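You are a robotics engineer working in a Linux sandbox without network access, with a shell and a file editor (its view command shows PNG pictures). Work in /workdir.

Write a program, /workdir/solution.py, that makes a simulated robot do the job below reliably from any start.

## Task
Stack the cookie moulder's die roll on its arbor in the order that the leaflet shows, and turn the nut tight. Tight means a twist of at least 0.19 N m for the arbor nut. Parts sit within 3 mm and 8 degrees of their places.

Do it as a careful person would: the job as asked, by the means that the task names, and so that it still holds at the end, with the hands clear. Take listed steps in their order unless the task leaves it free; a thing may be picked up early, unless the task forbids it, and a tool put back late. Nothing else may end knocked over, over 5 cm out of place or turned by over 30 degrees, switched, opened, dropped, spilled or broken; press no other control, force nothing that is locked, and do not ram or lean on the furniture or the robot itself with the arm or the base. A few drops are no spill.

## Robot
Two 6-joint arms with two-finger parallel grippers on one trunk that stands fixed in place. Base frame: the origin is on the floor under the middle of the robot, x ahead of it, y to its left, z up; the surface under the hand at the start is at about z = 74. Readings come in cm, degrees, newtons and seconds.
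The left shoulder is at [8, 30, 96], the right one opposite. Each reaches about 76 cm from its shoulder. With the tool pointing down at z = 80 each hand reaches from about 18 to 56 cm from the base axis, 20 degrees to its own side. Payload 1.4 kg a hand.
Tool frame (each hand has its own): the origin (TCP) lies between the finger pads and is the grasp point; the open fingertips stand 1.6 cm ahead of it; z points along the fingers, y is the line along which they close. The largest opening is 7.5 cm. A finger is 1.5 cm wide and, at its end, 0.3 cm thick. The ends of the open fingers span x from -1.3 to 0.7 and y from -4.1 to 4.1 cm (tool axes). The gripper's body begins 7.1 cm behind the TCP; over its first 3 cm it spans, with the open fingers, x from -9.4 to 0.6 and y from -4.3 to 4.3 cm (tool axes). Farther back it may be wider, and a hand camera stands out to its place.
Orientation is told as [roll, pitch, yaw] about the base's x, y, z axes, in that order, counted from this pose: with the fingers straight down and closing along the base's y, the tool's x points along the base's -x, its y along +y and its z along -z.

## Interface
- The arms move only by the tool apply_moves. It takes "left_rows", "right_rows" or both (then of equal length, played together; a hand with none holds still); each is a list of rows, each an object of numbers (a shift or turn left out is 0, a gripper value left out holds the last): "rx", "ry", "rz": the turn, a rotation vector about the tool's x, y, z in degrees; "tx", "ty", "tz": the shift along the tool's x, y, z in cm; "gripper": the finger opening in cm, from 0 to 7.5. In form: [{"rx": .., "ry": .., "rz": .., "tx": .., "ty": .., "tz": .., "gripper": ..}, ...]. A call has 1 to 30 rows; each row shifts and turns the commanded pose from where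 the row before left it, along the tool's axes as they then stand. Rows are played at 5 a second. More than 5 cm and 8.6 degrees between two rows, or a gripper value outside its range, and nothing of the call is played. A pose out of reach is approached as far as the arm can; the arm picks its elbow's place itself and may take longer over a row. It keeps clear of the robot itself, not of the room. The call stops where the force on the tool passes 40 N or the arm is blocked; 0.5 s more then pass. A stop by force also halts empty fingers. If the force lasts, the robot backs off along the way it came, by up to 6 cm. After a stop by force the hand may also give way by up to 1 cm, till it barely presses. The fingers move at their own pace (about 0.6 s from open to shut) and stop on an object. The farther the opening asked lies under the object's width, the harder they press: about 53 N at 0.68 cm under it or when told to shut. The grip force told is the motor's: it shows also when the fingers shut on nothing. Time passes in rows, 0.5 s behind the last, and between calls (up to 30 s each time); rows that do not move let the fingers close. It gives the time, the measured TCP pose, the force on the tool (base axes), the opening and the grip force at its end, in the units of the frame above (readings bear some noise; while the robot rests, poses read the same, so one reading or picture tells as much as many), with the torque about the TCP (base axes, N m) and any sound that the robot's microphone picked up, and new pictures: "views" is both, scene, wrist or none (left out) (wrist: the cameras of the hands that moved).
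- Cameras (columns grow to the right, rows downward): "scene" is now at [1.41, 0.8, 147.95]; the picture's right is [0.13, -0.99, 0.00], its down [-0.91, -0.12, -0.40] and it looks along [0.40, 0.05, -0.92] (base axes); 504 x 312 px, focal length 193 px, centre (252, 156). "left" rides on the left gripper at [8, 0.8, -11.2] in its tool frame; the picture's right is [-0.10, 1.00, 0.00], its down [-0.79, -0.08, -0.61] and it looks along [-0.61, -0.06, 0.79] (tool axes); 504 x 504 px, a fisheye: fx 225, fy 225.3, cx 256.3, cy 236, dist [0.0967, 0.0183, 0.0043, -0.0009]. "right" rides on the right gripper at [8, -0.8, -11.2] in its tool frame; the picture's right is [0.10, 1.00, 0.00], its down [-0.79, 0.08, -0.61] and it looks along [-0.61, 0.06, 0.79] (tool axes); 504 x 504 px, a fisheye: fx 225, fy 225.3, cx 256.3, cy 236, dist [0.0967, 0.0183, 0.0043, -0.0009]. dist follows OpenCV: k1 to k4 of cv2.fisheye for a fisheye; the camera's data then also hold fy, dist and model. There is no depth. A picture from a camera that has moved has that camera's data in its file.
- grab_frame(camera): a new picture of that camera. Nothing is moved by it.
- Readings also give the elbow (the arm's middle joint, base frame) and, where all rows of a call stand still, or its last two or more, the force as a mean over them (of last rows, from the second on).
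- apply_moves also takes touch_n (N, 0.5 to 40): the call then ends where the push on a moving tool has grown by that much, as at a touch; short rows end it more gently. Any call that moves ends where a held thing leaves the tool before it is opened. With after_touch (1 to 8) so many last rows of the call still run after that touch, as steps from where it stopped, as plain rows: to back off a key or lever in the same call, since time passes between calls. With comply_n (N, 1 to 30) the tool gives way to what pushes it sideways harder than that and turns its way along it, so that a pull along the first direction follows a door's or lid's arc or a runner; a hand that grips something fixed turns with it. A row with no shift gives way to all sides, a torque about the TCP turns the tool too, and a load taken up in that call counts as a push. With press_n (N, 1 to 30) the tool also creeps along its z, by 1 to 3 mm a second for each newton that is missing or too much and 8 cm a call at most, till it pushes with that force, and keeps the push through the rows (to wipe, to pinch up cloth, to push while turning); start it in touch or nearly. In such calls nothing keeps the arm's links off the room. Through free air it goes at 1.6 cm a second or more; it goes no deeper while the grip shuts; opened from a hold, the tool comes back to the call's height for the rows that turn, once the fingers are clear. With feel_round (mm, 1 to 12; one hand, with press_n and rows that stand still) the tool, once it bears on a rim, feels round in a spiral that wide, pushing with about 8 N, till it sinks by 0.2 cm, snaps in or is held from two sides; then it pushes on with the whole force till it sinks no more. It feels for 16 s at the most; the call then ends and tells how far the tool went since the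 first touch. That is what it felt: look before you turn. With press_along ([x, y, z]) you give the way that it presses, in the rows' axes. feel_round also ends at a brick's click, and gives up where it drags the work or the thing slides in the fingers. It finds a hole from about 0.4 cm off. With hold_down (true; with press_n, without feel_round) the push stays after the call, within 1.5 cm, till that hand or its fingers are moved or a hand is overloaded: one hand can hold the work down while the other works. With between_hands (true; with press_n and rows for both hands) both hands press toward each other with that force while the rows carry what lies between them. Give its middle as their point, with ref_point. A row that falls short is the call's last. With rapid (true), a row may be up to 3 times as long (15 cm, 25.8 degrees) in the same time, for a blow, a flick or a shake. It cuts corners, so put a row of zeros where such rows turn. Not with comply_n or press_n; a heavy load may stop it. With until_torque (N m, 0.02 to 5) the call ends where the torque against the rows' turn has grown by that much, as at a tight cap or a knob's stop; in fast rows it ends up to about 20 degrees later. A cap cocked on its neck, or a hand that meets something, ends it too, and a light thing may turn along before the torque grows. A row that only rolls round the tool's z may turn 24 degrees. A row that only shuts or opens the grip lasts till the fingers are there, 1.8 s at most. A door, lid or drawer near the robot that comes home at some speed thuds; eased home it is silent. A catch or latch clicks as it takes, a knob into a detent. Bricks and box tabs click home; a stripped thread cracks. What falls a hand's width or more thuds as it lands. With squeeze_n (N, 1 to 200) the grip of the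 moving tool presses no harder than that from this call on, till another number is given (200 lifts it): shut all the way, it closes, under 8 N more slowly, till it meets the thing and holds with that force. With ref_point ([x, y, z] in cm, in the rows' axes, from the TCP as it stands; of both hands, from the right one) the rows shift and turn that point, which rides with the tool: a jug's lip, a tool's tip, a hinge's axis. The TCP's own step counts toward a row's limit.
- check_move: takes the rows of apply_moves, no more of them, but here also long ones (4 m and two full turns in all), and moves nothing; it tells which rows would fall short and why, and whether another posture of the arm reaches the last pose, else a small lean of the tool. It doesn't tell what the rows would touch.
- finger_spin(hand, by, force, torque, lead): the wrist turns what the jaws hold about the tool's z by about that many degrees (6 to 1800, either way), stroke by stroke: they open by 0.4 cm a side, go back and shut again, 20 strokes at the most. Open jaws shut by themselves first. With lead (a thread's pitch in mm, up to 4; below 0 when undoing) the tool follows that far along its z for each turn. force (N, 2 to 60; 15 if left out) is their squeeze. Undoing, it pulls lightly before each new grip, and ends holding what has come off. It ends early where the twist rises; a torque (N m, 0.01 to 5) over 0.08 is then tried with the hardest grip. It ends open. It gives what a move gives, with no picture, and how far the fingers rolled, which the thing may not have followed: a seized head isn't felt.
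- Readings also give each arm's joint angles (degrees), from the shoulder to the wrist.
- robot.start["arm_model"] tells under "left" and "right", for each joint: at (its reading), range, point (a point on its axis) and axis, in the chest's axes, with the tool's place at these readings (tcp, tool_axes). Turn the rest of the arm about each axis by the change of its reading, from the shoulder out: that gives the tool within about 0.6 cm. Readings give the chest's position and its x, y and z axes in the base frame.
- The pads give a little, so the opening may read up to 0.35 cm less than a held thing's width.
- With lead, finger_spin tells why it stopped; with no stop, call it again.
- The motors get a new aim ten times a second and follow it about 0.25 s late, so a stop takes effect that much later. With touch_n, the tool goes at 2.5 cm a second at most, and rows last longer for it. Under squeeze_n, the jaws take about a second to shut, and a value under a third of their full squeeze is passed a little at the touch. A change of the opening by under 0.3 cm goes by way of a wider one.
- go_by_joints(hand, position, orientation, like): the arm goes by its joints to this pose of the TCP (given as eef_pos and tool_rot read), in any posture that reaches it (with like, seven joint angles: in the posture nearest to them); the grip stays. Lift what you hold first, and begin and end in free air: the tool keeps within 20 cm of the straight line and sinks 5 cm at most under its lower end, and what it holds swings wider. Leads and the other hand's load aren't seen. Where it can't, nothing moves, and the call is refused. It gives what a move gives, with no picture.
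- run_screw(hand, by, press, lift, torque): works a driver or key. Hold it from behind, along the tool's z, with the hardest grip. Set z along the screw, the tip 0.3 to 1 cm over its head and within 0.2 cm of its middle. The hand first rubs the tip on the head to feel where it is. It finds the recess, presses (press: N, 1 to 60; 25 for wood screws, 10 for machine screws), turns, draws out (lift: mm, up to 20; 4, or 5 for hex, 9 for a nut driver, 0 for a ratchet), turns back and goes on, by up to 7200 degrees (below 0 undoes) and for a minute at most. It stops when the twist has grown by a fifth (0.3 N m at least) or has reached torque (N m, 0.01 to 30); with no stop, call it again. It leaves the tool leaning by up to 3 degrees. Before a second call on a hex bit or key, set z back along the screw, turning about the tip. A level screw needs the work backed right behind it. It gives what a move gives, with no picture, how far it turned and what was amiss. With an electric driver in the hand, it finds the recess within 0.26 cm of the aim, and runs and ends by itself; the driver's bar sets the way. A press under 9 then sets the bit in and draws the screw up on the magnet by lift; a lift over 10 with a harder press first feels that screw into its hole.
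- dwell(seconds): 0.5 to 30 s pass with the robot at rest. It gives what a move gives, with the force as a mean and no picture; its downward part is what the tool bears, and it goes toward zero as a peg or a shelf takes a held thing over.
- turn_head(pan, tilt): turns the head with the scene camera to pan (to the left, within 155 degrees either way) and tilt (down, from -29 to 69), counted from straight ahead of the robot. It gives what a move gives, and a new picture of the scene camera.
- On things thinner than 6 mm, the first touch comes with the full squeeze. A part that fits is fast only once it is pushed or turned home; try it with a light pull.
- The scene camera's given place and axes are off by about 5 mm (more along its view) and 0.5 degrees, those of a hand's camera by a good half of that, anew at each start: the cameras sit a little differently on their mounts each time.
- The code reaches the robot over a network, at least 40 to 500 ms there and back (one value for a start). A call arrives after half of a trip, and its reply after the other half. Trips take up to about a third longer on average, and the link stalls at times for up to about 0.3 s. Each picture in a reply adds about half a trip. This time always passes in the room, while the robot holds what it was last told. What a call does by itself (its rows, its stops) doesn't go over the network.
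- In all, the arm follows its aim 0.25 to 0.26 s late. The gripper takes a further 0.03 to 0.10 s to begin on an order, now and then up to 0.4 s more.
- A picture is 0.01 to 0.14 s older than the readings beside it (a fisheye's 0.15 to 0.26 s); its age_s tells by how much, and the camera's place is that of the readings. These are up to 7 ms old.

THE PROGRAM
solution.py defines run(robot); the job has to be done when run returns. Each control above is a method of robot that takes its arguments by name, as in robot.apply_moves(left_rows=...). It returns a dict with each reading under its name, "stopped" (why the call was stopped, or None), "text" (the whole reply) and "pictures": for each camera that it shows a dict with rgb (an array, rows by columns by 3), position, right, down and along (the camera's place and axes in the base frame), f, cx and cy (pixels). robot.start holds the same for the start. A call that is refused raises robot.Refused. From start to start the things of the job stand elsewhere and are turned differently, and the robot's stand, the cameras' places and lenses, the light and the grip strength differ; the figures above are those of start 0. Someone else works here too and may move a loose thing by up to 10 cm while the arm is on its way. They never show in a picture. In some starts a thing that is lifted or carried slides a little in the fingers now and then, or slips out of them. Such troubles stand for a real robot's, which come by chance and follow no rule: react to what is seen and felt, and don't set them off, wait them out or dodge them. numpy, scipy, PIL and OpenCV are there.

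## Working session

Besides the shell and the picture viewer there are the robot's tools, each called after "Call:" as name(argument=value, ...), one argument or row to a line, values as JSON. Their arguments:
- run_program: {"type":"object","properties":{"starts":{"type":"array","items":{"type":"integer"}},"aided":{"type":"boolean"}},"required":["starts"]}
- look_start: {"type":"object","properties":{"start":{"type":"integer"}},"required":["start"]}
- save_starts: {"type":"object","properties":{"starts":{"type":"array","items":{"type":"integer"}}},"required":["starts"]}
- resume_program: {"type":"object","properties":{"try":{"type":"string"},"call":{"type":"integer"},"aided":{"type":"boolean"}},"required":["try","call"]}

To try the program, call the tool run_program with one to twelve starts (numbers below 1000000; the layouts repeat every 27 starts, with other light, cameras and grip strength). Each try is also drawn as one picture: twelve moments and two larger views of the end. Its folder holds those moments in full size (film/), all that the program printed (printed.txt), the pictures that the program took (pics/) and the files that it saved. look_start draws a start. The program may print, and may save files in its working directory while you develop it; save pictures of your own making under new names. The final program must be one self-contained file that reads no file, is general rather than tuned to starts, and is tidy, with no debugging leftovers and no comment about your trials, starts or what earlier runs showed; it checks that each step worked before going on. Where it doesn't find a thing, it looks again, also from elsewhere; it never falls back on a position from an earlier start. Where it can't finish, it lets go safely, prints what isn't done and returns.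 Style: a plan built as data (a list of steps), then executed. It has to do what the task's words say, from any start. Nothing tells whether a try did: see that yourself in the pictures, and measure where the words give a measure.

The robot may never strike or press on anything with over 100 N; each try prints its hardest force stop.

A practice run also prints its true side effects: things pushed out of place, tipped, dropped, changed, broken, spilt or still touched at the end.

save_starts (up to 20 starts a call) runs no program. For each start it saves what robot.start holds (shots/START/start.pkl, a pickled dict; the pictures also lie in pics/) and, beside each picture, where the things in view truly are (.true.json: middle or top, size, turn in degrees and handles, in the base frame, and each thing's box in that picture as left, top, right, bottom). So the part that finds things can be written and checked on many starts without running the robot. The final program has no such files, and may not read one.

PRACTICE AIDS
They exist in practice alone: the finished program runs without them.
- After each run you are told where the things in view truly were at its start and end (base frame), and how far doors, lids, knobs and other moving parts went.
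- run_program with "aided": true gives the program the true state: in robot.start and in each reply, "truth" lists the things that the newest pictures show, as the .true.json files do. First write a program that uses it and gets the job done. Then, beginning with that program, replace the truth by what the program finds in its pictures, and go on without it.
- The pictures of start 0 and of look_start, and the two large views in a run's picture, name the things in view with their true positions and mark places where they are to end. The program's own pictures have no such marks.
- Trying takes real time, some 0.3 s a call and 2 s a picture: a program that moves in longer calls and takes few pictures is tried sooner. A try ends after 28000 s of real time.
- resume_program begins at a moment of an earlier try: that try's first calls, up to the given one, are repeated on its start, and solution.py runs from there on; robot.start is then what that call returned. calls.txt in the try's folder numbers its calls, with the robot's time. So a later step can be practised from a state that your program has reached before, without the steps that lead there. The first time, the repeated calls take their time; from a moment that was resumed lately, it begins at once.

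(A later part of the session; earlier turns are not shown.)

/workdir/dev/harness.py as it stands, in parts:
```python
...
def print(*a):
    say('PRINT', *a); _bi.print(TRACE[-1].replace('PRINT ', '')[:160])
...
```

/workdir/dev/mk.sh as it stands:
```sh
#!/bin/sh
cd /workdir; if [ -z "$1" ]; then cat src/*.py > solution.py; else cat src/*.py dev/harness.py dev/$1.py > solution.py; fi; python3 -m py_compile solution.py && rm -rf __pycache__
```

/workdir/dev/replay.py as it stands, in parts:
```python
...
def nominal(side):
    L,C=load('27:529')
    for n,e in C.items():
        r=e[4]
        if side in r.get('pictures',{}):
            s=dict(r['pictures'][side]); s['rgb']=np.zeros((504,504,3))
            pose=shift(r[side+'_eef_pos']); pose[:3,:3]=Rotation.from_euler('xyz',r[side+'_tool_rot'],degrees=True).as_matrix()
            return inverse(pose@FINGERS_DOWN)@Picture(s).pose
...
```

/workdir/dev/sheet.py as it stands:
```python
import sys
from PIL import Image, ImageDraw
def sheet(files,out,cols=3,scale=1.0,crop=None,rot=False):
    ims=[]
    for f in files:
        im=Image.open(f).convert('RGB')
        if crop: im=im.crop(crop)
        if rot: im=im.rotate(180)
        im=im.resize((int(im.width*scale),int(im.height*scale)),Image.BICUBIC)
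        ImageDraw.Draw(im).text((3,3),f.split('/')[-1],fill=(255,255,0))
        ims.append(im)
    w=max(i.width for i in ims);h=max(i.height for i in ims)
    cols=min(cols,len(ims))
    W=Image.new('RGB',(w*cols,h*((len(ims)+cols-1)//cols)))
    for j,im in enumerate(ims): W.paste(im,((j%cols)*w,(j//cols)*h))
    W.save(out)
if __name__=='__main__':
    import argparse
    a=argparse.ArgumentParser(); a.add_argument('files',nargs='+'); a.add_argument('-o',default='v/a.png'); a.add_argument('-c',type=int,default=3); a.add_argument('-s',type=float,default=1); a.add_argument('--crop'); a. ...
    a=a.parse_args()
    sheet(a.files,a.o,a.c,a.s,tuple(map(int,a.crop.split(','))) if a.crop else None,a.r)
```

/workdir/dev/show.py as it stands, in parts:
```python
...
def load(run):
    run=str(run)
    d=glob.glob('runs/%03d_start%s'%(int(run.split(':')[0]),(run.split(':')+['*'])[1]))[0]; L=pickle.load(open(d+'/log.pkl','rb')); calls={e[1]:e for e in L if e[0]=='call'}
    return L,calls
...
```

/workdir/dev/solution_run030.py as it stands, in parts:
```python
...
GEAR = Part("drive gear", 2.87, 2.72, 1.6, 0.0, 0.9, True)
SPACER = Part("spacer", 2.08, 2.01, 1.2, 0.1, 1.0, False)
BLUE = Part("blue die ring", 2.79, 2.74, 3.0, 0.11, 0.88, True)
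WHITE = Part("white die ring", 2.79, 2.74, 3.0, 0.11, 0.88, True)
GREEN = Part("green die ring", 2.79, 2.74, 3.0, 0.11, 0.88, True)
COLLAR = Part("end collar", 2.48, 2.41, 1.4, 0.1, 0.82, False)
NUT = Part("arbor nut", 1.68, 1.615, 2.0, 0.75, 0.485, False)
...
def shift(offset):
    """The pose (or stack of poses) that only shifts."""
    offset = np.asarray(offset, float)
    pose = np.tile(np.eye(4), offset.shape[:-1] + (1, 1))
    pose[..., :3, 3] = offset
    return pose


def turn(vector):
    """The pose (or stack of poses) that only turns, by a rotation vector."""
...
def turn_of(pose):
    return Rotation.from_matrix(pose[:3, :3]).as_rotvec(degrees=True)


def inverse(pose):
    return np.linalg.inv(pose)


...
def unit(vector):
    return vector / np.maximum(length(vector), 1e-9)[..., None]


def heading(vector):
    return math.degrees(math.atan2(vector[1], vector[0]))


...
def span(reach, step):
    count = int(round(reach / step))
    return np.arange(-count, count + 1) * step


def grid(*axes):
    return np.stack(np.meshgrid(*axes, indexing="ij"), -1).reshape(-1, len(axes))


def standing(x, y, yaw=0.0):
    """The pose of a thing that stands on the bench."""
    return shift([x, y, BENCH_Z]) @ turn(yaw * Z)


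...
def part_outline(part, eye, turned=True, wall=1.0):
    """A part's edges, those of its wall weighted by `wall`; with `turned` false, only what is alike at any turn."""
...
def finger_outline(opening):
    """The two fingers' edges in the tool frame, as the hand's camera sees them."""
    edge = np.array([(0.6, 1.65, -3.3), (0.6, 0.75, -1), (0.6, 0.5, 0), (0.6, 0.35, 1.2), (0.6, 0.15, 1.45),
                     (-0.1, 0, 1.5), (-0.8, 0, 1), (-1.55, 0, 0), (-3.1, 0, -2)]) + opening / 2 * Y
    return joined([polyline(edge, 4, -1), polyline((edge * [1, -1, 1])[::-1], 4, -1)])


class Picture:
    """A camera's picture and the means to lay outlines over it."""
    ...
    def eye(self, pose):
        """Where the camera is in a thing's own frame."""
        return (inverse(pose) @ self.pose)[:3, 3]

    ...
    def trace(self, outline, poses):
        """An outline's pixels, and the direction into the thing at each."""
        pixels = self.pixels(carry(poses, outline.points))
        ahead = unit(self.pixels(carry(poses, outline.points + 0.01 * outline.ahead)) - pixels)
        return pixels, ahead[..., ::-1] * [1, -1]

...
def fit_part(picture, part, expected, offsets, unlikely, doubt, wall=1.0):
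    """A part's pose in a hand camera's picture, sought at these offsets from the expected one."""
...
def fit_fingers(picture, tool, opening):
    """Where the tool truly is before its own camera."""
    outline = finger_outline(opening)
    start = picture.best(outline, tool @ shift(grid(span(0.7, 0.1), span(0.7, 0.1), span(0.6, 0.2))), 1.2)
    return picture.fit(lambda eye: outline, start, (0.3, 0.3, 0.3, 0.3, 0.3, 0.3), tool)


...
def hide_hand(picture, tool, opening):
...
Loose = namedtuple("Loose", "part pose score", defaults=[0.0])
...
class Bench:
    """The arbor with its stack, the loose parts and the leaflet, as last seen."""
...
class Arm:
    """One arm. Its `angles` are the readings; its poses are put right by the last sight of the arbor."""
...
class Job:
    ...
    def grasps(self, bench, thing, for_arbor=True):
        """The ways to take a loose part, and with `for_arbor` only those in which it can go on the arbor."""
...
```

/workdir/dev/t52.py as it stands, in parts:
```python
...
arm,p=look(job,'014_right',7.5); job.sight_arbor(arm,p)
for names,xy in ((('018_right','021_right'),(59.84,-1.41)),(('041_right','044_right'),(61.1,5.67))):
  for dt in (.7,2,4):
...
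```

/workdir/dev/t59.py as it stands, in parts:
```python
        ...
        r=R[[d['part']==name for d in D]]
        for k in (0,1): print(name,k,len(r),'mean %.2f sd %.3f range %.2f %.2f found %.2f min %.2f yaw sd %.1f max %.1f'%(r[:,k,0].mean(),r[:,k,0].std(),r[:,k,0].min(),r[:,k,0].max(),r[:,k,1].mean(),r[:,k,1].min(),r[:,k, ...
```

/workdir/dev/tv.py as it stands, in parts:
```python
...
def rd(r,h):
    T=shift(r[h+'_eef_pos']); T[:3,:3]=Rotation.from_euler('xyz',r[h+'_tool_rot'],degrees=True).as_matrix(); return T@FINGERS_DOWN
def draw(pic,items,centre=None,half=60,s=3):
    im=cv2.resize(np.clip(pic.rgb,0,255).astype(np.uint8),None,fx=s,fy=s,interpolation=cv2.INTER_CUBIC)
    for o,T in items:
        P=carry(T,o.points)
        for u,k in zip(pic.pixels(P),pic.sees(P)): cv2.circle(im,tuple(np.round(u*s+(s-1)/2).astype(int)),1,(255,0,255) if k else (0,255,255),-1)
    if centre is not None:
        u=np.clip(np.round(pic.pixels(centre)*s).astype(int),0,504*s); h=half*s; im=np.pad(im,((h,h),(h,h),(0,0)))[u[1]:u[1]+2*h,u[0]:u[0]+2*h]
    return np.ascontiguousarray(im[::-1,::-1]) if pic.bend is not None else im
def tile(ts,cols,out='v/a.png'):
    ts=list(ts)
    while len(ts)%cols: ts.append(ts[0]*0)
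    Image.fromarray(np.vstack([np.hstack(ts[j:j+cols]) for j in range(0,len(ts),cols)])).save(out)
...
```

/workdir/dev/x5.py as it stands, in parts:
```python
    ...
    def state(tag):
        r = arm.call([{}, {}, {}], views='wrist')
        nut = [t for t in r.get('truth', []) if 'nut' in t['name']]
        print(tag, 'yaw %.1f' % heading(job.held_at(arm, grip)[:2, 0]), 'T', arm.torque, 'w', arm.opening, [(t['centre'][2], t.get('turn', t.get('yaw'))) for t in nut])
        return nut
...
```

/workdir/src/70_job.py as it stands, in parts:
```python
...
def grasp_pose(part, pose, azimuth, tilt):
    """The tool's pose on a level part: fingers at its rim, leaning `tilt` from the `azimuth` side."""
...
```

```bash
cd /workdir; head -60 runs/032_start831/trace.txt | cut -c1-230; echo; head -40 runs/032_start858/trace.txt | cut -c1-230
```

```text
#0 0s STEP 0 take the hands out of the head's view
#2 3s   glide 1 [40.  29.7 98.5] err [ 0.03 -0.03 -0.25] [ 0.   0.3 -0.1] F [-5.4 -0.5 -2.6] w 7.49
#3 6s   sweep left 2 [ 26.9  44.7 103.7] err [-0.09  0.   -0.14] F [2.4 0.7 2.4] w 7.49
#5 9s   glide 1 [ 39.8 -30.3  98.5] err [-0.13 -0.03 -0.37] [-0.   0.7 -0.1] F [-2.8  0.1 -2. ] w 7.49
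#6 14s   sweep right 2 [ 27.1 -44.6 103.8] err [ 0.04  0.1  -0.02] F [ 3.1 -0.8  3.3] w 7.49
#6 14s STEP 1 find the arbor and read the leaflet
#7 15s STEP 2 find the loose parts
#8 18s SURVEY space 1.06 [37.4  6.9] white 1.04 [58.5 16.9] drive 1.01 [36.3 16. ] end c 1.00 [34.4 26.8] blue  0.94 [46.  17.2] space 0.92 [51.9 -2.5] green 0.92 [46.4 32.5] space 0.90 [62.8  3.3] arbor 0.88 [ 39.4 -14.9]
#8 18s STEP 3 free the parts that the stack would wall in
#8 18s PICK spacer [62.82  3.35] right cost 9.19 az 45.41 tilt 45 6.36
#10 28s   sweep right 2 [52.1  5.9 98.8] err [-0.11  0.23  0.32] F [ 0.4 -0.2 -0.3] w 7.49
#11 29s   fit arbor True 0.79 tip d [-1.76 -0.91  0.27] [ 0.7 -0.1  0.4]
#11 29s   corr right [-0.2  1.2 -0.5 -0.2  0.6 -0.1] [1.4 1.1 0.5]
#12 32s   grip 6.36 6.41 0.10 F [-5.2 -4.5 -1.8]
#13 37s   sweep right 4 [58.7 -0.9 80.8] err [-0.04 -0.11  0.11] F [ 1.  -0.9  0.9] w 6.41
#14 38s   fit spacer 0.83 d [-0.45  0.03 -0.19] [-0.6  0.1  0. ]
#15 40s   glide 1 [60.5  1.5 77.3] err [-0.02 -0.19  0.3 ] [-0.2 -0.   0. ] F [-4.8 -3.4  0.7] w 6.41
#16 40s   fit spacer 0.72 d [-0.03  0.07  0.03] [-0.4  0.1  0. ]
#17 42s   glide 1 [61.7  2.8 75.7] err [-0.08 -0.11  0.01] [-0.2 -0.  -0.1] F [-6.7 -5.2  1.7] w 6.41
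#18 43s   settle 1 [61.7  2.8 75.6] err [-0.11  0.03  0.1 ] [0.1 0.1 0.1] F [-2.8 -1.9  1.5] w 6.41
#19 45s   grip 0.00 4.10 38.30 F [-4.3 -2.4  0.9]
#20 47s NOTE stopped in row 6 (right hand): the held thing left the tool; the commanded pose is now the measured one ['stopped in row 6 (right hand): the held thing left the tool; the commanded pose is now the measured one']
#20 47s PRINT free the parts that the stack would wall in: the right arm was stopped: stopped in row 6 (right hand): the held thing left the tool; the commanded pose is now the measured one
#20 47s RECOVER {'keep_hold': True}
#22 50s   grip 4.86 4.87 0.10 F [ 1.4  0.9 -0.1]
#22 50s STEP 3 free the parts that the stack would wall in
#24 59s   sweep right 2 [ 28.4 -44.1 104.2] err [-0.12 -0.05  0.07] F [ 2.9 -0.7  1.8] w 4.87
#25 60s SURVEY space 1.06 [37.4  6.9] white 1.04 [58.5 16.9] drive 1.01 [36.3 16. ] end c 1.00 [34.4 26.8] space 0.96 [62.2  3.1] blue  0.94 [46.  17.2] space 0.93 [51.9 -2.5] green 0.92 [46.4 32.5] arbor 0.88 [ 39.4 -14.9]
#25 60s PICK spacer [62.19  3.1 ] right cost 7.50 az 40.50 tilt 45 6.36
#26 63s   grip 6.36 6.38 0.00 F [ 0.8 -1.6  0.9]
#28 72s   sweep right 2 [57.8 -0.5 81.1] err [0.04 0.14 0.36] F [-2.9 -1.6  1.7] w 6.38
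#29 73s   fit spacer 0.79 d [-0.61  0.06 -0.12] [-0.6 -0.  -0. ]
#30 75s   glide 1 [59.6  1.5 77.4] err [-0.09 -0.1   0.02] [0.3 0.1 0.2] F [-6.2 -3.   1.1] w 6.38
#31 76s   fit spacer 0.72 d [-0.15 -0.13  0.05] [ 0.2  0.5 -0. ]
#32 78s   glide 1 [60.8  2.5 75.8] err [0.08 0.06 0.11] [-0.1  0.   0.2] F [-9.  -6.4  1.8] w 6.38
#33 78s   settle 1 [60.8  2.5 75.7] err [0.07 0.04 0.11] [-0.  -0.2  0.1] F [ 5.4  2.4 -0.3] w 6.38
#34 80s   grip 0.00 3.98 37.20 F [-1.  -1.3  1.2]
#35 82s   glide 1 [60.7  2.6 81.2] err [-0.61 -0.38 -1.66] [-1.2  2.  -0.1] F [-2.5 -1.5 -2.8] w 3.98
#35 82s SET DOWN
#36 88s   sweep right 3 [37.1 -4.6 80.8] err [-0.49 -0.46 -0.56] F [ 2.8  3.7 -2.6] w 3.98
#37 92s   glide 1 [37.6 -4.2 75.6] err [0.18 0.24 0.44] [ 0.6 -0.6 -0.1] F [ 0.  -0.1  2.8] w 3.98
#38 93s   grip 6.36 6.38 0.00 F [-0.2 -0.6 -0.4]
#39 95s   glide 1 [37.6 -4.2 81.4] err [0.24 0.21 0.06] [-0.2 -0.   0.1] F [ 0.1 -0.4 -3. ] w 6.38
#41 103s   sweep right 2 [ 28.5 -44.  104.2] err [-0.06  0.08  0.03] F [ 0.5  0.  -1. ] w 6.38
#42 104s SURVEY space 1.06 [37.4  6.9] white 1.04 [58.5 16.9] drive 1.01 [36.3 16. ] end c 1.00 [34.4 26.8] space 0.95 [39.3 -3.6] blue  0.94 [46.  17.2] space 0.93 [51.9 -2.5] green 0.92 [46.4 32.5] arbor 0.87 [ 39.4 -14.9]
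#42 104s STEP 4 put on the part of panel 2
#42 104s PICK drive gear [36.34 16.03] left cost 6.20 az -39.73 tilt 35 7.50
#43 113s   sweep left 2 [51.5  7.3 98.4] err [-0.46 -0.48 -0.1 ] F [-7.   3.8 -3.4] w 7.49
#44 114s   fit arbor True 0.84 tip d [-1.92 -1.34  0.69] [-2.7 -0.6  2.4]
#44 114s   corr left [-0.6  1.3  0.   0.4  0.8 -3.6] [1.7 0.2 0.6]
#45 116s   grip 7.50 7.49 0.10 F [-5.1  2.  -2.4]
#46 121s   sweep left 3 [32.3 18.8 81.4] err [-0.36 -0.3  -0.12] F [ 1.5 -0.9  0.7] w 7.49
#47 122s   fit drive gear 0.91 d [-0.42 -0.3   0.29] [ -0.    0.4 -24. ]
#48 124s   glide 1 [34.3 17.1 78.2] err [-0.19 -0.28  0.15] [-0.5  0.2 -0. ] F [-2.3  2.8  2.2] w 7.49
#49 124s   fit drive gear 0.92 d [-0.15 -0.03  0.  ] [0.2 0.  0. ]
#50 126s   glide 1 [35.2 16.1 76.2] err [-0.15 -0.21 -0.  ] [-0.5  0.3  0. ] F [-3.   1.6  3.4] w 7.49
#51 127s   settle 1 [35.2 16.1 76.1] err [ 0.01 -0.03  0.01] [ 0.  -0.1  0.1] F [-2.3  0.7 -0.8] w 7.49
#52 129s   grip 0.00 5.64 38.80 F [-1.9 -0.1  0.6]
#53 131s   glide 1 [35.4 16.1 81.7] err [-0.24  0.08 -0.19] [ 0.3  0.7 -0.1] F [ 0.6 -0.5 -3.4] w 5.64
#54 136s   sweep left 3 [53.1  7.4 98. ] err [-0.14 -0.04 -0.08] F [-5.7  2.9 -2.9] w 5.64

#0 0s STEP 0 take the hands out of the head's view
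#2 2s   glide 1 [39.9 29.7 98.5] err [-0.04  0.01 -0.3 ] [ 0.   0.3 -0.1] F [-3.   0.  -2.3] w 7.50
#3 6s   sweep left 2 [ 27.   44.8 103.8] err [-0.    0.06 -0.01] F [4.  0.9 3.6] w 7.50
#5 8s   glide 1 [ 39.8 -29.7  98.5] err [-0.16 -0.11 -0.16] [-0.   0.4 -0. ] F [-6.1  0.3 -2.7] w 7.50
#6 13s   sweep right 2 [ 27.2 -44.8 103.8] err [ 0.15 -0.04  0.01] F [ 3.  -1.7  2.8] w 7.50
#6 13s STEP 1 find the arbor and read the leaflet
#7 14s STEP 2 find the loose parts
#8 17s SURVEY space 1.06 [34.6  6.3] white 1.02 [54.9 16.3] drive 0.98 [33.2 15.1] end c 0.95 [31.5 26. ] space 0.91 [48.9 -2.7] green 0.88 [43.  31.6] blue  0.87 [42.8 16.6] arbor 0.86 [ 36.9 -15.3] space 0.83 [59.4  3. ]
#8 17s STEP 3 free the parts that the stack would wall in
#8 17s PICK spacer [59.35  3.03] right cost 6.76 az 41.76 tilt 40 6.36
#10 27s   sweep right 2 [48.9  5.6 99.3] err [-0.07  0.33  0.8 ] F [ 0.3 -0.8  1.2] w 7.50
#11 28s   fit arbor True 0.74 tip d [ 1.49 -0.43  0.29] [ 0.9 -0.2  0.2]
#11 28s   corr right [ 1.1 -0.2  0.4  0.5  1.2  0.8] [-0.7  0.1 -0.1]
#12 30s   grip 6.36 6.41 0.00 F [-2.5 -1.6 -0.6]
#13 34s   sweep right 4 [55.2 -0.6 81.3] err [-0.2  -0.07  0.17] F [1.1 0.4 2.9] w 6.41
#14 35s   fit spacer 0.71 d [ 0.02  0.36 -0.28] [-0.3  0.2  0. ]
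#15 37s   glide 1 [57.6  1.8 77.4] err [-0.17 -0.01  0.18] [ 0.2 -0.1  0.1] F [-6.8 -3.8  1.4] w 6.41
#16 38s   fit spacer 0.74 d [-0.12 -0.02  0.19] [-0.3  0.2 -0. ]
#17 39s   glide 1 [58.7  2.8 75.8] err [-0.02  0.06  0.23] [-0.3  0.2  0.1] F [-7.3 -4.6  0.9] w 6.41
#19 41s   settle 2 [58.7  2.8 75.7] err [-0.21  0.04 -0.2 ] [-0.   0.2  0. ] F [3.  1.9 0.2] w 6.41
#20 43s   grip 0.00 4.09 38.40 F [ 2.4 -1.2  1.8]
#21 44s   glide 1 [58.6  3.  81. ] err [-0.76 -0.43 -1.98] [-1.5  2.4  0.1] F [-3.1 -1.2 -3.1] w 4.09
#21 44s SET DOWN
#22 51s   sweep right 3 [34.3 -5.4 80.3] err [-0.62 -0.47 -0.81] F [ 4.2  3.6 -2.4] w 4.09
#23 54s   glide 1 [34.9 -4.9 75.3] err [-0.06 -0.18  0.15] [-0.4 -0.  -0.1] F [-0.3  0.1  2.9] w 4.09
#24 55s   grip 6.36 6.38 0.00 F [-1.1 -0.7  0.5]
#25 57s   glide 1 [34.9 -4.9 81.1] err [-0.04 -0.02 -0.07] [-0.   0.  -0.1] F [ 0.  -0.1 -3.1] w 6.38
#27 65s   sweep right 2 [ 25.9 -43.9 103.4] err [-0.23  0.3  -0.06] F [ 2.2  0.4 -0.8] w 6.38
#28 66s SURVEY space 1.06 [34.6  6.3] white 1.02 [54.9 16.3] drive 0.98 [33.2 15.1] end c 0.96 [31.5 26. ] space 0.95 [36.  -4.2] space 0.90 [48.9 -2.7] blue  0.88 [42.8 16.6] green 0.87 [43.  31.6] arbor 0.86 [ 36.9 -15.3]
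#28 66s STEP 4 put on the part of panel 2
#28 66s PICK drive gear [33.15 15.08] left cost 5.74 az -43.79 tilt 30 7.50
#29 75s   sweep left 2 [48.4  7.4 98.9] err [-0.31  0.02  0.36] F [ 0.1  0.3 -0.1] w 7.50
#30 76s   fit arbor True 0.75 tip d [ 1.57 -0.89  0.44] [-2.4 -0.5  1.9]
#30 76s   corr left [ 0.8 -0.4  0.9  1.1  1.4 -1.7] [-0.7  0.5 -0.2]
#31 79s   grip 7.50 7.50 0.20 F [-1.1  1.3  0.3]
#32 83s   sweep left 2 [30.  17.9 81.6] err [-0.19 -0.01 -0.27] F [ 3.  -1.2 -0.5] w 7.50
#33 83s   fit drive gear 0.89 d [-0.28  0.58 -0.28] [ -0.2   0.4 -23.4]
#34 85s   glide 1 [31.5 17.  77.7] err [-0.02 -0.12  0.01] [-0.2 -0.1 -0. ] F [-3.9  1.4  2.2] w 7.50
#35 86s   fit drive gear 0.87 d [-0.09 -0.19  0.05] [-0.2  0.2 -0.7]
#36 88s   glide 1 [32.3 15.9 75.7] err [ 0.01 -0.09 -0.02] [-0.1  0.  -0. ] F [-1.4  1.8  2. ] w 7.50
```

```bash
cd /workdir; cat > solution.py <<'E'
def run(robot):
    def show(tag, r):
        t = [(x['name'], x['centre']) for x in (r['truth']['things'] if isinstance(r.get('truth'), dict) else r.get('truth') or []) if x['name'] == 'spacer']
        print(tag, r['t'], r['right_eef_pos'], r['right_tool_rot'], 'w', r['right_grip_width'], r['right_finger_force'], 'F', r['right_contact_force'], r['stopped'], t)
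    show('before', robot.apply_moves(right_rows=[{}], views='both'))
    show('shut', robot.apply_moves(right_rows=[{'gripper': 0.0}], squeeze_n=40, views='both'))
    show('later', robot.apply_moves(right_rows=[{}], views='both'))
E
```

```text
(no output)
```

Call:
resume_program(
  try="031_start831",
  call=18,
  aided=true,
)

```text
start 831: the program ran to its end; ended at 48 s after 3 calls; force stops 0; side effects: wj spacer1 is still touched; picture: runs/033_start831/film.png
truly, at the start (base frame, cm): drive gear middle [34.6, 14.8, 74.8], turned -84.0 degrees; spacer middle [50.2, -3.3, 74.6], turned -11.0 degrees; blue die ring middle [44.2, 16.2, 75.5], turned -103.0 degrees; spacer middle [60.9, 2.5, 74.6], turned 46.0 degrees; white die ring middle [56.5, 15.9, 75.5], turned -163.0 degrees; spacer middle [35.8, 5.9, 74.6], turned -178.0 degrees; green die ring middle [44.5, 31.2, 75.5], turned -79.0 degrees; end collar middle [32.8, 25.6, 74.7], turned 37.0 degrees; arbor nut middle [38.1, -15.9, 75.0], turned -19.0 degrees; striped cookie middle [37.1, 41.1, 75.9], turned 115.0 degrees; jam cookie middle [43.7, 41.1, 75.8], turned -78.0 degrees; jam cookie middle [49.8, 41.1, 75.8], turned -39.0 degrees; cocoa cookie middle [36.9, 48.1, 75.8], turned -147.0 degrees; cocoa cookie middle [43.6, 48.2, 75.8], turned -169.0 degrees; striped cookie middle [56.4, 41.2, 75.9], turned 71.0 degrees; cocoa cookie middle [50.2, 48.3, 75.8], turned 31.0 degrees
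truly, at the end (base frame, cm): drive gear middle [34.6, 14.8, 74.8], turned -84.0 degrees; spacer middle [50.2, -3.3, 74.6], turned -11.0 degrees; blue die ring middle [44.2, 16.2, 75.5], turned -103.0 degrees; spacer middle [62.4, 3.8, 74.6], turned 55.0 degrees; white die ring middle [56.5, 15.9, 75.5], turned -163.0 degrees; spacer middle [35.8, 5.9, 74.6], turned -178.0 degrees; green die ring middle [44.5, 31.2, 75.5], turned -79.0 degrees; end collar middle [32.8, 25.6, 74.7], turned 37.0 degrees; arbor nut middle [38.1, -15.9, 75.0], turned -19.0 degrees; leaflet middle [76.4, 3.3, 87.3], turned -93.0 degrees; striped cookie middle [37.1, 41.1, 75.9], turned 115.0 degrees; cocoa cookie middle [36.9, 48.1, 75.8], turned -147.0 degrees; cocoa cookie middle [36.9, 55.1, 75.8], turned 87.0 degrees; cocoa cookie middle [43.6, 48.2, 75.8], turned -169.0 degrees; jam cookie middle [43.7, 41.1, 75.8], turned -78.0 degrees; jam cookie middle [43.5, 55.2, 75.8], turned 31.0 degrees
before 43.7 [59.99, 1.76, 76.16] [0.6, -45.4, 45.7] w 6.41 0.0 F [-4.6, -3.0, 0.9] None [('spacer', [50.2, -3.3, 74.6]), ('spacer', [60.9, 2.5, 74.6]), ('spacer', [35.8, 5.9, 74.6])]
shut 46.4 [59.94, 1.73, 76.04] [0.7, -45.0, 44.9] w 0.0 0.0 F [-1.7, -0.8, 1.0] None [('spacer', [50.2, -3.3, 74.6]), ('spacer', [62.4, 3.8, 74.6]), ('spacer', [35.8, 5.9, 74.6])]
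later 47.6 [59.94, 1.74, 76.04] [0.7, -45.0, 44.9] w 0.0 0.1 F [-1.9, -1.1, 0.7] None [('spacer', [50.2, -3.3, 74.6]), ('spacer', [62.4, 3.8, 74.6]), ('spacer', [35.8, 5.9, 74.6])]
```

```bash
cd /workdir; ls runs/033_start831/pics; P=runs/033_start831/pics; python3 dev/sheet.py $(ls $P/*_right.png | tail -3) -c 3 -s 2 --crop 150,110,360,300 -o v/a.png
```

```text
026_right.json
026_right.png
026_scene.json
026_scene.png
027_right.json
027_right.png
027_scene.json
027_scene.png
028_right.json
028_right.png
028_scene.json
028_scene.png
```

View /workdir/v/a.png

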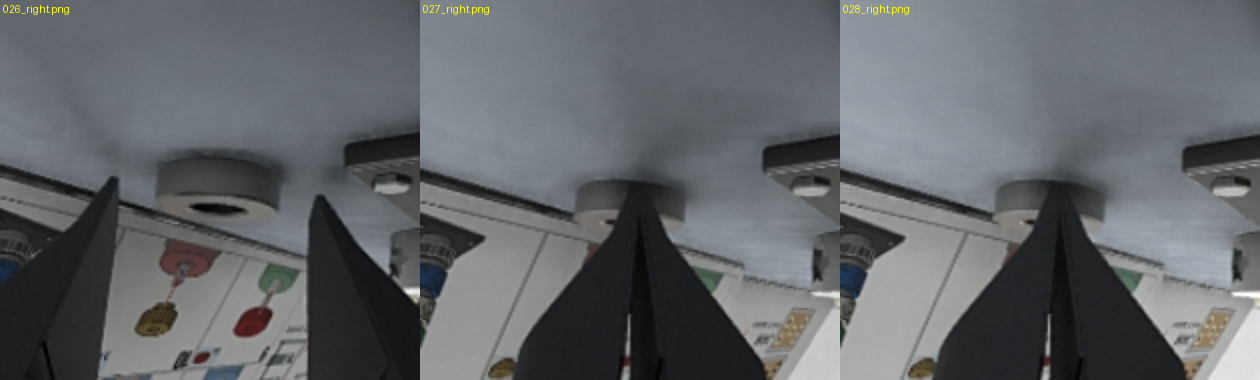

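```bash
cd /workdir; sh dev/mk.sh; cat dev/tv.py | head -30; cat > dev/t80.py <<'E'
import glob,re,pickle,numpy as np,sys
exec(open('dev/tv.py').read())
rows=[]
for d in sorted(glob.glob('runs/0*')):
    if int(d[5:8])<int(sys.argv[1]): continue
    try: T=open(d+'/trace.txt').read().splitlines()
    except Exception: continue
    cur=None
    for l in T:
        m=re.search(r'#(\d+) .*PICK (.*) \[(.*)\] (\w+) cost ([\d.]+) az ([-\d.]+) tilt (\d+)',l)
        if m:
            cur=dict(run=d[5:],n=int(m[1]),part=m[2],side=m[4],cost=float(m[5]),az=float(m[6]),tilt=int(m[7]),w=None,ev='',held=None,gripn=None); rows.append(cur); continue
        if cur is None: continue
        m=re.search(r'#(\d+) .*grip 0.00 ([-\d.]+)',l)
        if m and cur['w'] is None: cur['w']=float(m[2]); cur['gripn']=int(m[1])
        m=re.search(r'#(\d+) .*PRINT [^:]*: (.*)',l)
        if m and not cur['ev']:
            cur['ev']=('miss' if 'missed' in m[2] else 'slip+%d'%(int(m[1])-(cur['gripn'] or 0)) if 'left the tool' in m[2] else 'moved' if 'not where' in m[2] else m[2][:25])
        m=re.search(r'#(\d+) .*fit '+cur['part']+r' ([\d.]+) d',l)
        if m and cur['w'] and cur['held'] is None and not cur['ev']: cur['held']=int(m[1])
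        if 'STEP' in l: cur=None
    L=pickle.load(open(d+'/log.pkl','rb'))
    for r in rows:
        if r['run']==d[5:] and r['held']:
            e=[e for e in L if e[0]=='part' and e[1]==r['held']][0]
            exp,pose=e[5],e[6][0]; eye=(inverse(exp)@e[2])[:3,3]; fw=-unit(eye*[1,1,0]); dd=(inverse(exp)@pose)[:3,3]
            r['u'],r['v']=dd@fw,dd[2]
pickle.dump(rows,open('dev/picks2.pkl','wb'))
for part in ('spacer','end collar','arbor nut','drive gear','die ring'):
    for t in range(10,46,5):
        R=[r for r in rows if part in r['part'] and r['tilt']==t and r['w'] is not None]
        if not R: continue
        u=np.array([r['u'] for r in R if 'u' in r] or [np.nan]); v=np.array([r['v'] for r in R if 'u' in r] or [np.nan])
        print('%-10s tilt %d n %3d  u %.2f±%.2f [%.2f %.2f] v %.2f±%.2f '%(part,t,len(R),u.mean(),u.std(),u.min(),u.max(),v.mean(),v.std()),[r['ev'] for r in R if r['ev']])
E
python3 dev/t80.py 20
```

```text
import sys; sys.path.insert(0,'dev')
import glob,pickle,time,json
from PIL import Image
exec(''.join(open(f).read() for f in sorted(glob.glob('src/[1-4]*.py'))))
np.set_printoptions(suppress=True,linewidth=170,precision=2)
def rd(r,h):
    T=shift(r[h+'_eef_pos']); T[:3,:3]=Rotation.from_euler('xyz',r[h+'_tool_rot'],degrees=True).as_matrix(); return T@FINGERS_DOWN
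def draw(pic,items,centre=None,half=60,s=3):
    im=cv2.resize(np.clip(pic.rgb,0,255).astype(np.uint8),None,fx=s,fy=s,interpolation=cv2.INTER_CUBIC)
    for o,T in items:
        P=carry(T,o.points)
        for u,k in zip(pic.pixels(P),pic.sees(P)): cv2.circle(im,tuple(np.round(u*s+(s-1)/2).astype(int)),1,(255,0,255) if k else (0,255,255),-1)
    if centre is not None:
        u=np.clip(np.round(pic.pixels(centre)*s).astype(int),0,504*s); h=half*s; im=np.pad(im,((h,h),(h,h),(0,0)))[u[1]:u[1]+2*h,u[0]:u[0]+2*h]
    return np.ascontiguousarray(im[::-1,::-1]) if pic.bend is not None else im
def tile(ts,cols,out='v/a.png'):
    ts=list(ts)
    while len(ts)%cols: ts.append(ts[0]*0)
    Image.fromarray(np.vstack([np.hstack(ts[j:j+cols]) for j in range(0,len(ts),cols)])).save(out)
def label(im,t):
    cv2.putText(im,t,(3,14),0,.45,(0,0,0),3); cv2.putText(im,t,(3,14),0,.45,(255,255,0),1); return im
PARTS={p.name:p for p in (GEAR,SPACER,BLUE,WHITE,GREEN,COLLAR,NUT)}
def truth(i):
    T={}
    for c in ['scene','left','right']:
        for t in json.load(open(f'shots/{i}/pics/000_{c}.true.json'))['things']:
            T[(t['name'],tuple(t['centre']))]=t
    return list(T.values())
spacer     tilt 15 n   1  u -0.19±0.00 [-0.19 -0.19] v 0.17±0.00  []
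spacer     tilt 20 n  12  u -0.08±0.16 [-0.41 0.24] v 0.06±0.10  []
spacer     tilt 25 n  21  u -0.08±0.20 [-0.43 0.42] v 0.06±0.09  []
spacer     tilt 30 n  39  u 0.08±0.29 [-0.58 0.96] v 0.03±0.12  ['slip+1', 'slip+1']
spacer     tilt 35 n  56  u -0.00±0.23 [-0.66 0.80] v 0.07±0.14  ['slip+1', 'slip+17', 'slip+1']
spacer     tilt 40 n  36  u 0.14±0.27 [-0.36 0.91] v 0.01±0.12  ['miss', 'miss']
spacer     tilt 45 n  10  u 0.10±0.14 [-0.11 0.30] v -0.10±0.22  ['the spacer sticks on the ', 'the spacer sticks on the ', 'slip+1']
end collar tilt 20 n   3  u 0.02±0.10 [-0.11 0.11] v -0.19±0.10  []
end collar tilt 25 n   5  u 0.08±0.10 [-0.08 0.17] v 0.00±0.01  []
end collar tilt 30 n  13  u -0.01±0.14 [-0.35 0.14] v 0.05±0.07  []
end collar tilt 35 n  19  u -0.00±0.11 [-0.18 0.21] v 0.09±0.10  []
end collar tilt 40 n  11  u 0.03±0.14 [-0.14 0.28] v 0.04±0.09  []
arbor nut  tilt 20 n   5  u -0.10±0.10 [-0.24 0.03] v 0.03±0.04  ['slip+1']
arbor nut  tilt 25 n  10  u -0.03±0.12 [-0.22 0.15] v 0.09±0.11  ['slip+1', 'the left arm was stopped:']
arbor nut  tilt 30 n  13  u -0.07±0.09 [-0.22 0.08] v 0.01±0.12  ['slip+1']
arbor nut  tilt 35 n  16  u 0.01±0.15 [-0.30 0.24] v 0.03±0.14  ['slip+2']
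arbor nut  tilt 40 n  12  u -0.08±0.11 [-0.32 0.09] v 0.08±0.10  []
drive gear tilt 20 n   3  u 0.11±0.07 [0.05 0.20] v 0.10±0.14  []
drive gear tilt 25 n   6  u -0.01±0.12 [-0.16 0.14] v -0.03±0.06  ['slip+1']
drive gear tilt 30 n  19  u 0.02±0.15 [-0.29 0.27] v 0.03±0.10  []
drive gear tilt 35 n  16  u -0.03±0.17 [-0.38 0.34] v -0.03±0.10  []
drive gear tilt 40 n   8  u 0.13±0.22 [-0.13 0.54] v 0.01±0.15  ['a pose is out of the left']
die ring   tilt 15 n   1  u 0.13±0.00 [0.13 0.13] v -0.12±0.00  []
die ring   tilt 20 n   1  u 0.01±0.00 [0.01 0.01] v 0.14±0.00  []
die ring   tilt 25 n  20  u -0.04±0.12 [-0.24 0.33] v 0.06±0.08  ['slip+1']
die ring   tilt 30 n  30  u -0.03±0.14 [-0.41 0.22] v 0.09±0.09  ['slip+1', 'slip+1']
die ring   tilt 35 n  40  u -0.06±0.12 [-0.35 0.25] v 0.09±0.09  ['slip+2']
die ring   tilt 40 n  67  u -0.05±0.11 [-0.34 0.26] v 0.08±0.15  ['slip+1', 'slip+1']
die ring   tilt 45 n   1  u -0.11±0.00 [-0.11 -0.11] v 0.16±0.00  []
```

```bash
cd /workdir; cat > dev/t81.py <<'E'
exec(open('dev/tv.py').read())
exec(open('src/70_job.py').read().split('class Job')[0])
def shot(p):
    j=json.load(open(p+'.json')); j['rgb']=np.array(Image.open(p+'.png').convert('RGB')); return j
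P='runs/031_start831/pics/'
print(json.load(open(P+'021_right.json')).keys())
s0=shot(P+'000_right'); print({k:v for k,v in s0.items() if k!='rgb'})
E
python3 dev/t81.py; cat runs/033_start831/pics/026_right.json; cat runs/031_start831/pics/021_right.json; ls shots | head -3
```

```text
dict_keys(['position', 'right', 'down', 'along', 'f', 'cx', 'cy', 'fy', 'dist', 'model', 'age_s'])
{'position': [31.63, -31.12, 99.44], 'right': [-0.0996, 0.995, -0.0048], 'down': [0.782, 0.0812, 0.6181], 'along': [0.6153, 0.0578, -0.7861], 'f': 225.0, 'cx': 256.3, 'cy': 236.0, 'fy': 225.3, 'dist': [0.0967, 0.0183, 0.0043, -0.0009], 'model': 'fisheye', 'age_s': 0.194}
{"position": [51.09, -8.64, 78.17], "right": [-0.7651, 0.6407, -0.0634], "down": [0.0296, 0.1335, 0.9906], "along": [0.6432, 0.756, -0.1212], "f": 225.0, "cx": 256.3, "cy": 236.0, "fy": 225.3, "dist": [0.0967, 0.0183, 0.0043, -0.0009], "model": "fisheye", "age_s": 0.2}{"position": [50.13, -9.63, 80.01], "right": [-0.7639, 0.6421, -0.0646], "down": [0.0293, 0.1347, 0.9905], "along": [0.6447, 0.7547, -0.1217], "f": 225.0, "cx": 256.3, "cy": 236.0, "fy": 225.3, "dist": [0.0967, 0.0183, 0.0043, -0.0009], "model": "fisheye", "age_s": 0.201}0
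1
10
```

```bash
cd /workdir; cat > dev/t81.py <<'E'
exec(open('dev/tv.py').read())
exec(open('src/70_job.py').read().split('class Job')[0])
def shot(p):
    j=json.load(open(p+'.json')); j['rgb']=np.array(Image.open(p+'.png').convert('RGB')); return j
P='runs/031_start831/pics/'
cam=np.eye(4); cam[:3,3]=[8,-.8,-11.2]; cam[:3,:3]=Rotation.from_matrix(np.array([[.1,1,0],[-.79,.08,-.61],[-.61,.06,.79]]).T).as_matrix()
s=shot('runs/033_start831/pics/026_right'); p=Picture(s)
tool=rd({'r_eef_pos':[59.99,1.76,76.16],'r_tool_rot':[0.6,-45.4,45.7]},'r'); nominal=inverse(tool)@p.pose
p0=Picture(shot(P+'000_right')); t0=p0.pose@inverse(nominal)
mount=inverse(fit_fingers(p0,t0,7.5).pose)@p0.pose; print('mount',mount[:3,3],'nominal',nominal[:3,3])
tiles=[]
for name in (P+'018_right',P+'021_right','runs/033_start831/pics/026_right'):
    s=shot(name); t=Picture(s).pose@inverse(nominal); p=Picture(s,t@mount); hide_hand(p,t,6.4)
    f=fit_part(p,SPACER,standing(60.9,2.5),shift(grid(span(2,.15),span(2,.15),span(1.2,.2))),np.zeros(len(grid(span(2,.15),span(2,.15),span(1.2,.2)))),(1.5,1.5,1,2,2,1),2.5)
    g=inverse(grasp_pose(SPACER,f.pose,45.4,45))@t; off=(t[:3,3]-grasp_pose(SPACER,f.pose,45.4,45)[:3,3])@turn(45.4*Z)[:3,:3]
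    print(name[-9:],'found %.2f'%f.found,f.pose[:3,3],turn_of(f.pose),'tool off ideal (fwd,left,up)',off)
    tiles.append(draw(p,[(part_outline(SPACER,p.eye(f.pose)),f.pose),(finger_outline(6.4),t)],f.pose[:3,3],55,4))
tile(tiles,3)
E
python3 dev/t81.py
```

```text
mount [  7.69  -0.86 -11.3 ] nominal [  8.16  -0.78 -11.15]
018_right found 0.70 [60.84  2.68 74.18] [-1.49  0.26 -0.  ] tool off ideal (fwd,left,up) [-4.52 -0.4   5.23]
021_right found 0.73 [60.59  2.52 74.34] [-0.28  0.34 -0.  ] tool off ideal (fwd,left,up) [-1.49 -0.14  1.89]
026_right found 0.60 [60.82  2.7  74.26] [ 0.34  0.02 -0.  ] tool off ideal (fwd,left,up) [-0.4  -0.07  0.14]
```

View /workdir/v/a.png

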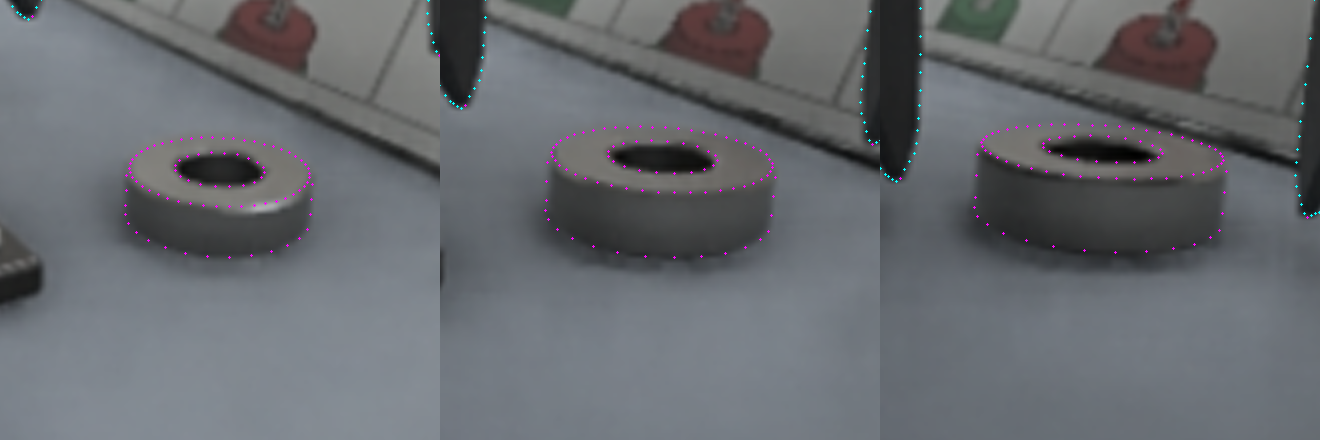

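```bash
cd /workdir; python3 - <<'E'
import pickle
L=pickle.load(open('dev/layouts.pkl','rb')); print(type(L),len(L)); print(str(L[21] if not isinstance(L,dict) else L.get(21))[:900])
E
cat > dev/t82.py <<'E'
import glob,pickle,sys
exec(''.join(open(f).read() for f in sorted(glob.glob('src/*.py'))))
np.set_printoptions(suppress=True,linewidth=170,precision=2)
KINDS={p.name:p for p in (GEAR,SPACER,BLUE,WHITE,GREEN,COLLAR,NUT)}
def job_at(run,step):
    L=pickle.load(open(f'runs/{run}/log.pkl','rb')); state=[e for e in L if e[0]=='state' and e[2]==step][0][3]
    job=Job.__new__(Job); b=job.bench=Bench(state['arbor'],state['leaflet'],[KINDS[n] for n in state['stack']]); job.arms=[]
    b.loose=[Loose(KINDS[n],*T) for n,*T in state['loose']]; job.mistaken,job.failed=[],[]
    job.order,job.spots=[KINDS[n] for n in state['order']],state['spots']
    for d in state['arms']:
        a=Arm.__new__(Arm); a.__dict__.update(d,robot=None,load=None); job.arms.append(a)
    return job
if __name__=='__main__':
    job=job_at('032_start831',9); b=job.bench
    print([p.name for p in b.stack],b.arbor[:3,3],b.leaflet[:3,3],heading(b.leaflet[:2,0]))
    off=b.arbor[:2,3]-[52,6]
    for xy in ((65,7.1),(62.4,3.8),(60.9,2.5)):
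        t=Loose(SPACER,standing(*(np.array(xy)+off))); b.loose=[x for x in b.loose if x.part is not SPACER]+[t]
        for fa in (True,False):
            G=list(job.grasps(b,t,fa))
            for arm in job.arms:
                g=sorted([g for g in G if g.arm is arm],key=lambda g:g.cost)
                print(xy,fa,arm.side,len(g),[('%.1f'%x.cost,int(x.azimuth),x.tilt,x.opening) for x in g[:3]])
    R=pickle.load(open('dev/picks2.pkl','rb')); X=[]
    for run in sorted({r['run'] for r in R}):
        L=pickle.load(open(f'runs/{run}/log.pkl','rb'))
        for r in R:
            if r['run']==run and 'u' in r:
                es=[e for e in L if e[0]=='part' and r['n']<e[1]<r['gripn']]
                if len(es)==2:
                    fw=turn(r['az']*Z)[:3,0]; X.append((r['part']=='spacer',r['tilt'],(es[0][6][0][:3,3]-es[1][6][0][:3,3])@fw,es[1][6][0][2,3]-74,r['u']))
    X=np.array(X)
    for sp in (1,0):
        S=X[X[:,0]==sp]; A=np.c_[np.ones(len(S)),S[:,2]]; c=np.linalg.lstsq(A,S[:,4],rcond=None)[0]
        print('spacer' if sp else 'other',len(S),'first-second %.2f±%.2f'%(S[:,2].mean(),S[:,2].std()),'coef',c,'sd %.3f -> %.3f'%(S[:,4].std(),(S[:,4]-A@c).std()))
E
python3 dev/t82.py
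```

```text
<class 'dict'> 29
(array([[ 9.99988315e-01, -4.83432776e-03,  0.00000000e+00,
         5.23554611e+01],
       [ 4.83432776e-03,  9.99988315e-01,  0.00000000e+00,
         7.02909516e+00],
       [ 0.00000000e+00,  0.00000000e+00,  1.00000000e+00,
         7.40000000e+01],
       [ 0.00000000e+00,  0.00000000e+00,  0.00000000e+00,
         1.00000000e+00]]), array([[ 9.98284494e-01,  5.85497121e-02,  0.00000000e+00,
         6.80037030e+01],
       [-5.85497121e-02,  9.98284494e-01,  0.00000000e+00,
         4.97738772e+00],
       [ 0.00000000e+00,  0.00000000e+00,  1.00000000e+00,
         7.40000000e+01],
       [ 0.00000000e+00,  0.00000000e+00,  0.00000000e+00,
         1.00000000e+00]]), [('spacer', array([[ 1.        ,  0.        ,  0.        , 36.22666221],
       [ 0.        ,  1.        ,  0.        ,  6.71566608],
       [ 0.        ,  0.        ,  1.        , 74.        ],
       [ 0.        ,
['drive gear', 'spacer', 'blue die ring', 'spacer', 'white die ring'] [53.78  6.94 74.  ] [69.64  4.5  74.  ] -4.282094771575306
(65, 7.1) True left 26 [('9.9', -44, 45, 6.36), ('10.6', -44, 45, 5.36), ('10.8', -39, 45, 5.36)]
(65, 7.1) True right 0 []
(65, 7.1) False left 26 [('8.8', -44, 45, 6.36), ('9.5', -44, 45, 5.36), ('9.7', -39, 45, 5.36)]
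(65, 7.1) False right 0 []
(62.4, 3.8) True left 3 [('14.4', -68, 45, 5.36), ('17.0', -68, 45, 6.36), ('18.5', -63, 45, 5.36)]
(62.4, 3.8) True right 7 [('14.2', 50, 45, 6.36), ('14.2', 50, 45, 5.36), ('14.3', 45, 45, 5.36)]
(62.4, 3.8) False left 3 [('13.4', -68, 45, 5.36), ('16.0', -68, 45, 6.36), ('17.5', -63, 45, 5.36)]
(62.4, 3.8) False right 7 [('12.2', 50, 45, 6.36), ('12.2', 50, 45, 5.36), ('12.3', 45, 45, 5.36)]
(60.9, 2.5) True left 0 []
(60.9, 2.5) True right 20 [('12.1', 55, 45, 5.36), ('12.3', 55, 45, 6.36), ('12.4', 50, 45, 5.36)]
(60.9, 2.5) False left 0 []
(60.9, 2.5) False right 20 [('10.1', 55, 45, 5.36), ('10.3', 55, 45, 6.36), ('10.4', 50, 45, 5.36)]
spacer 156 first-second -0.04±0.18 coef [0.03 0.05] sd 0.255 -> 0.255
other 305 first-second -0.04±0.12 coef [-0.03 -0.04] sd 0.136 -> 0.136
```

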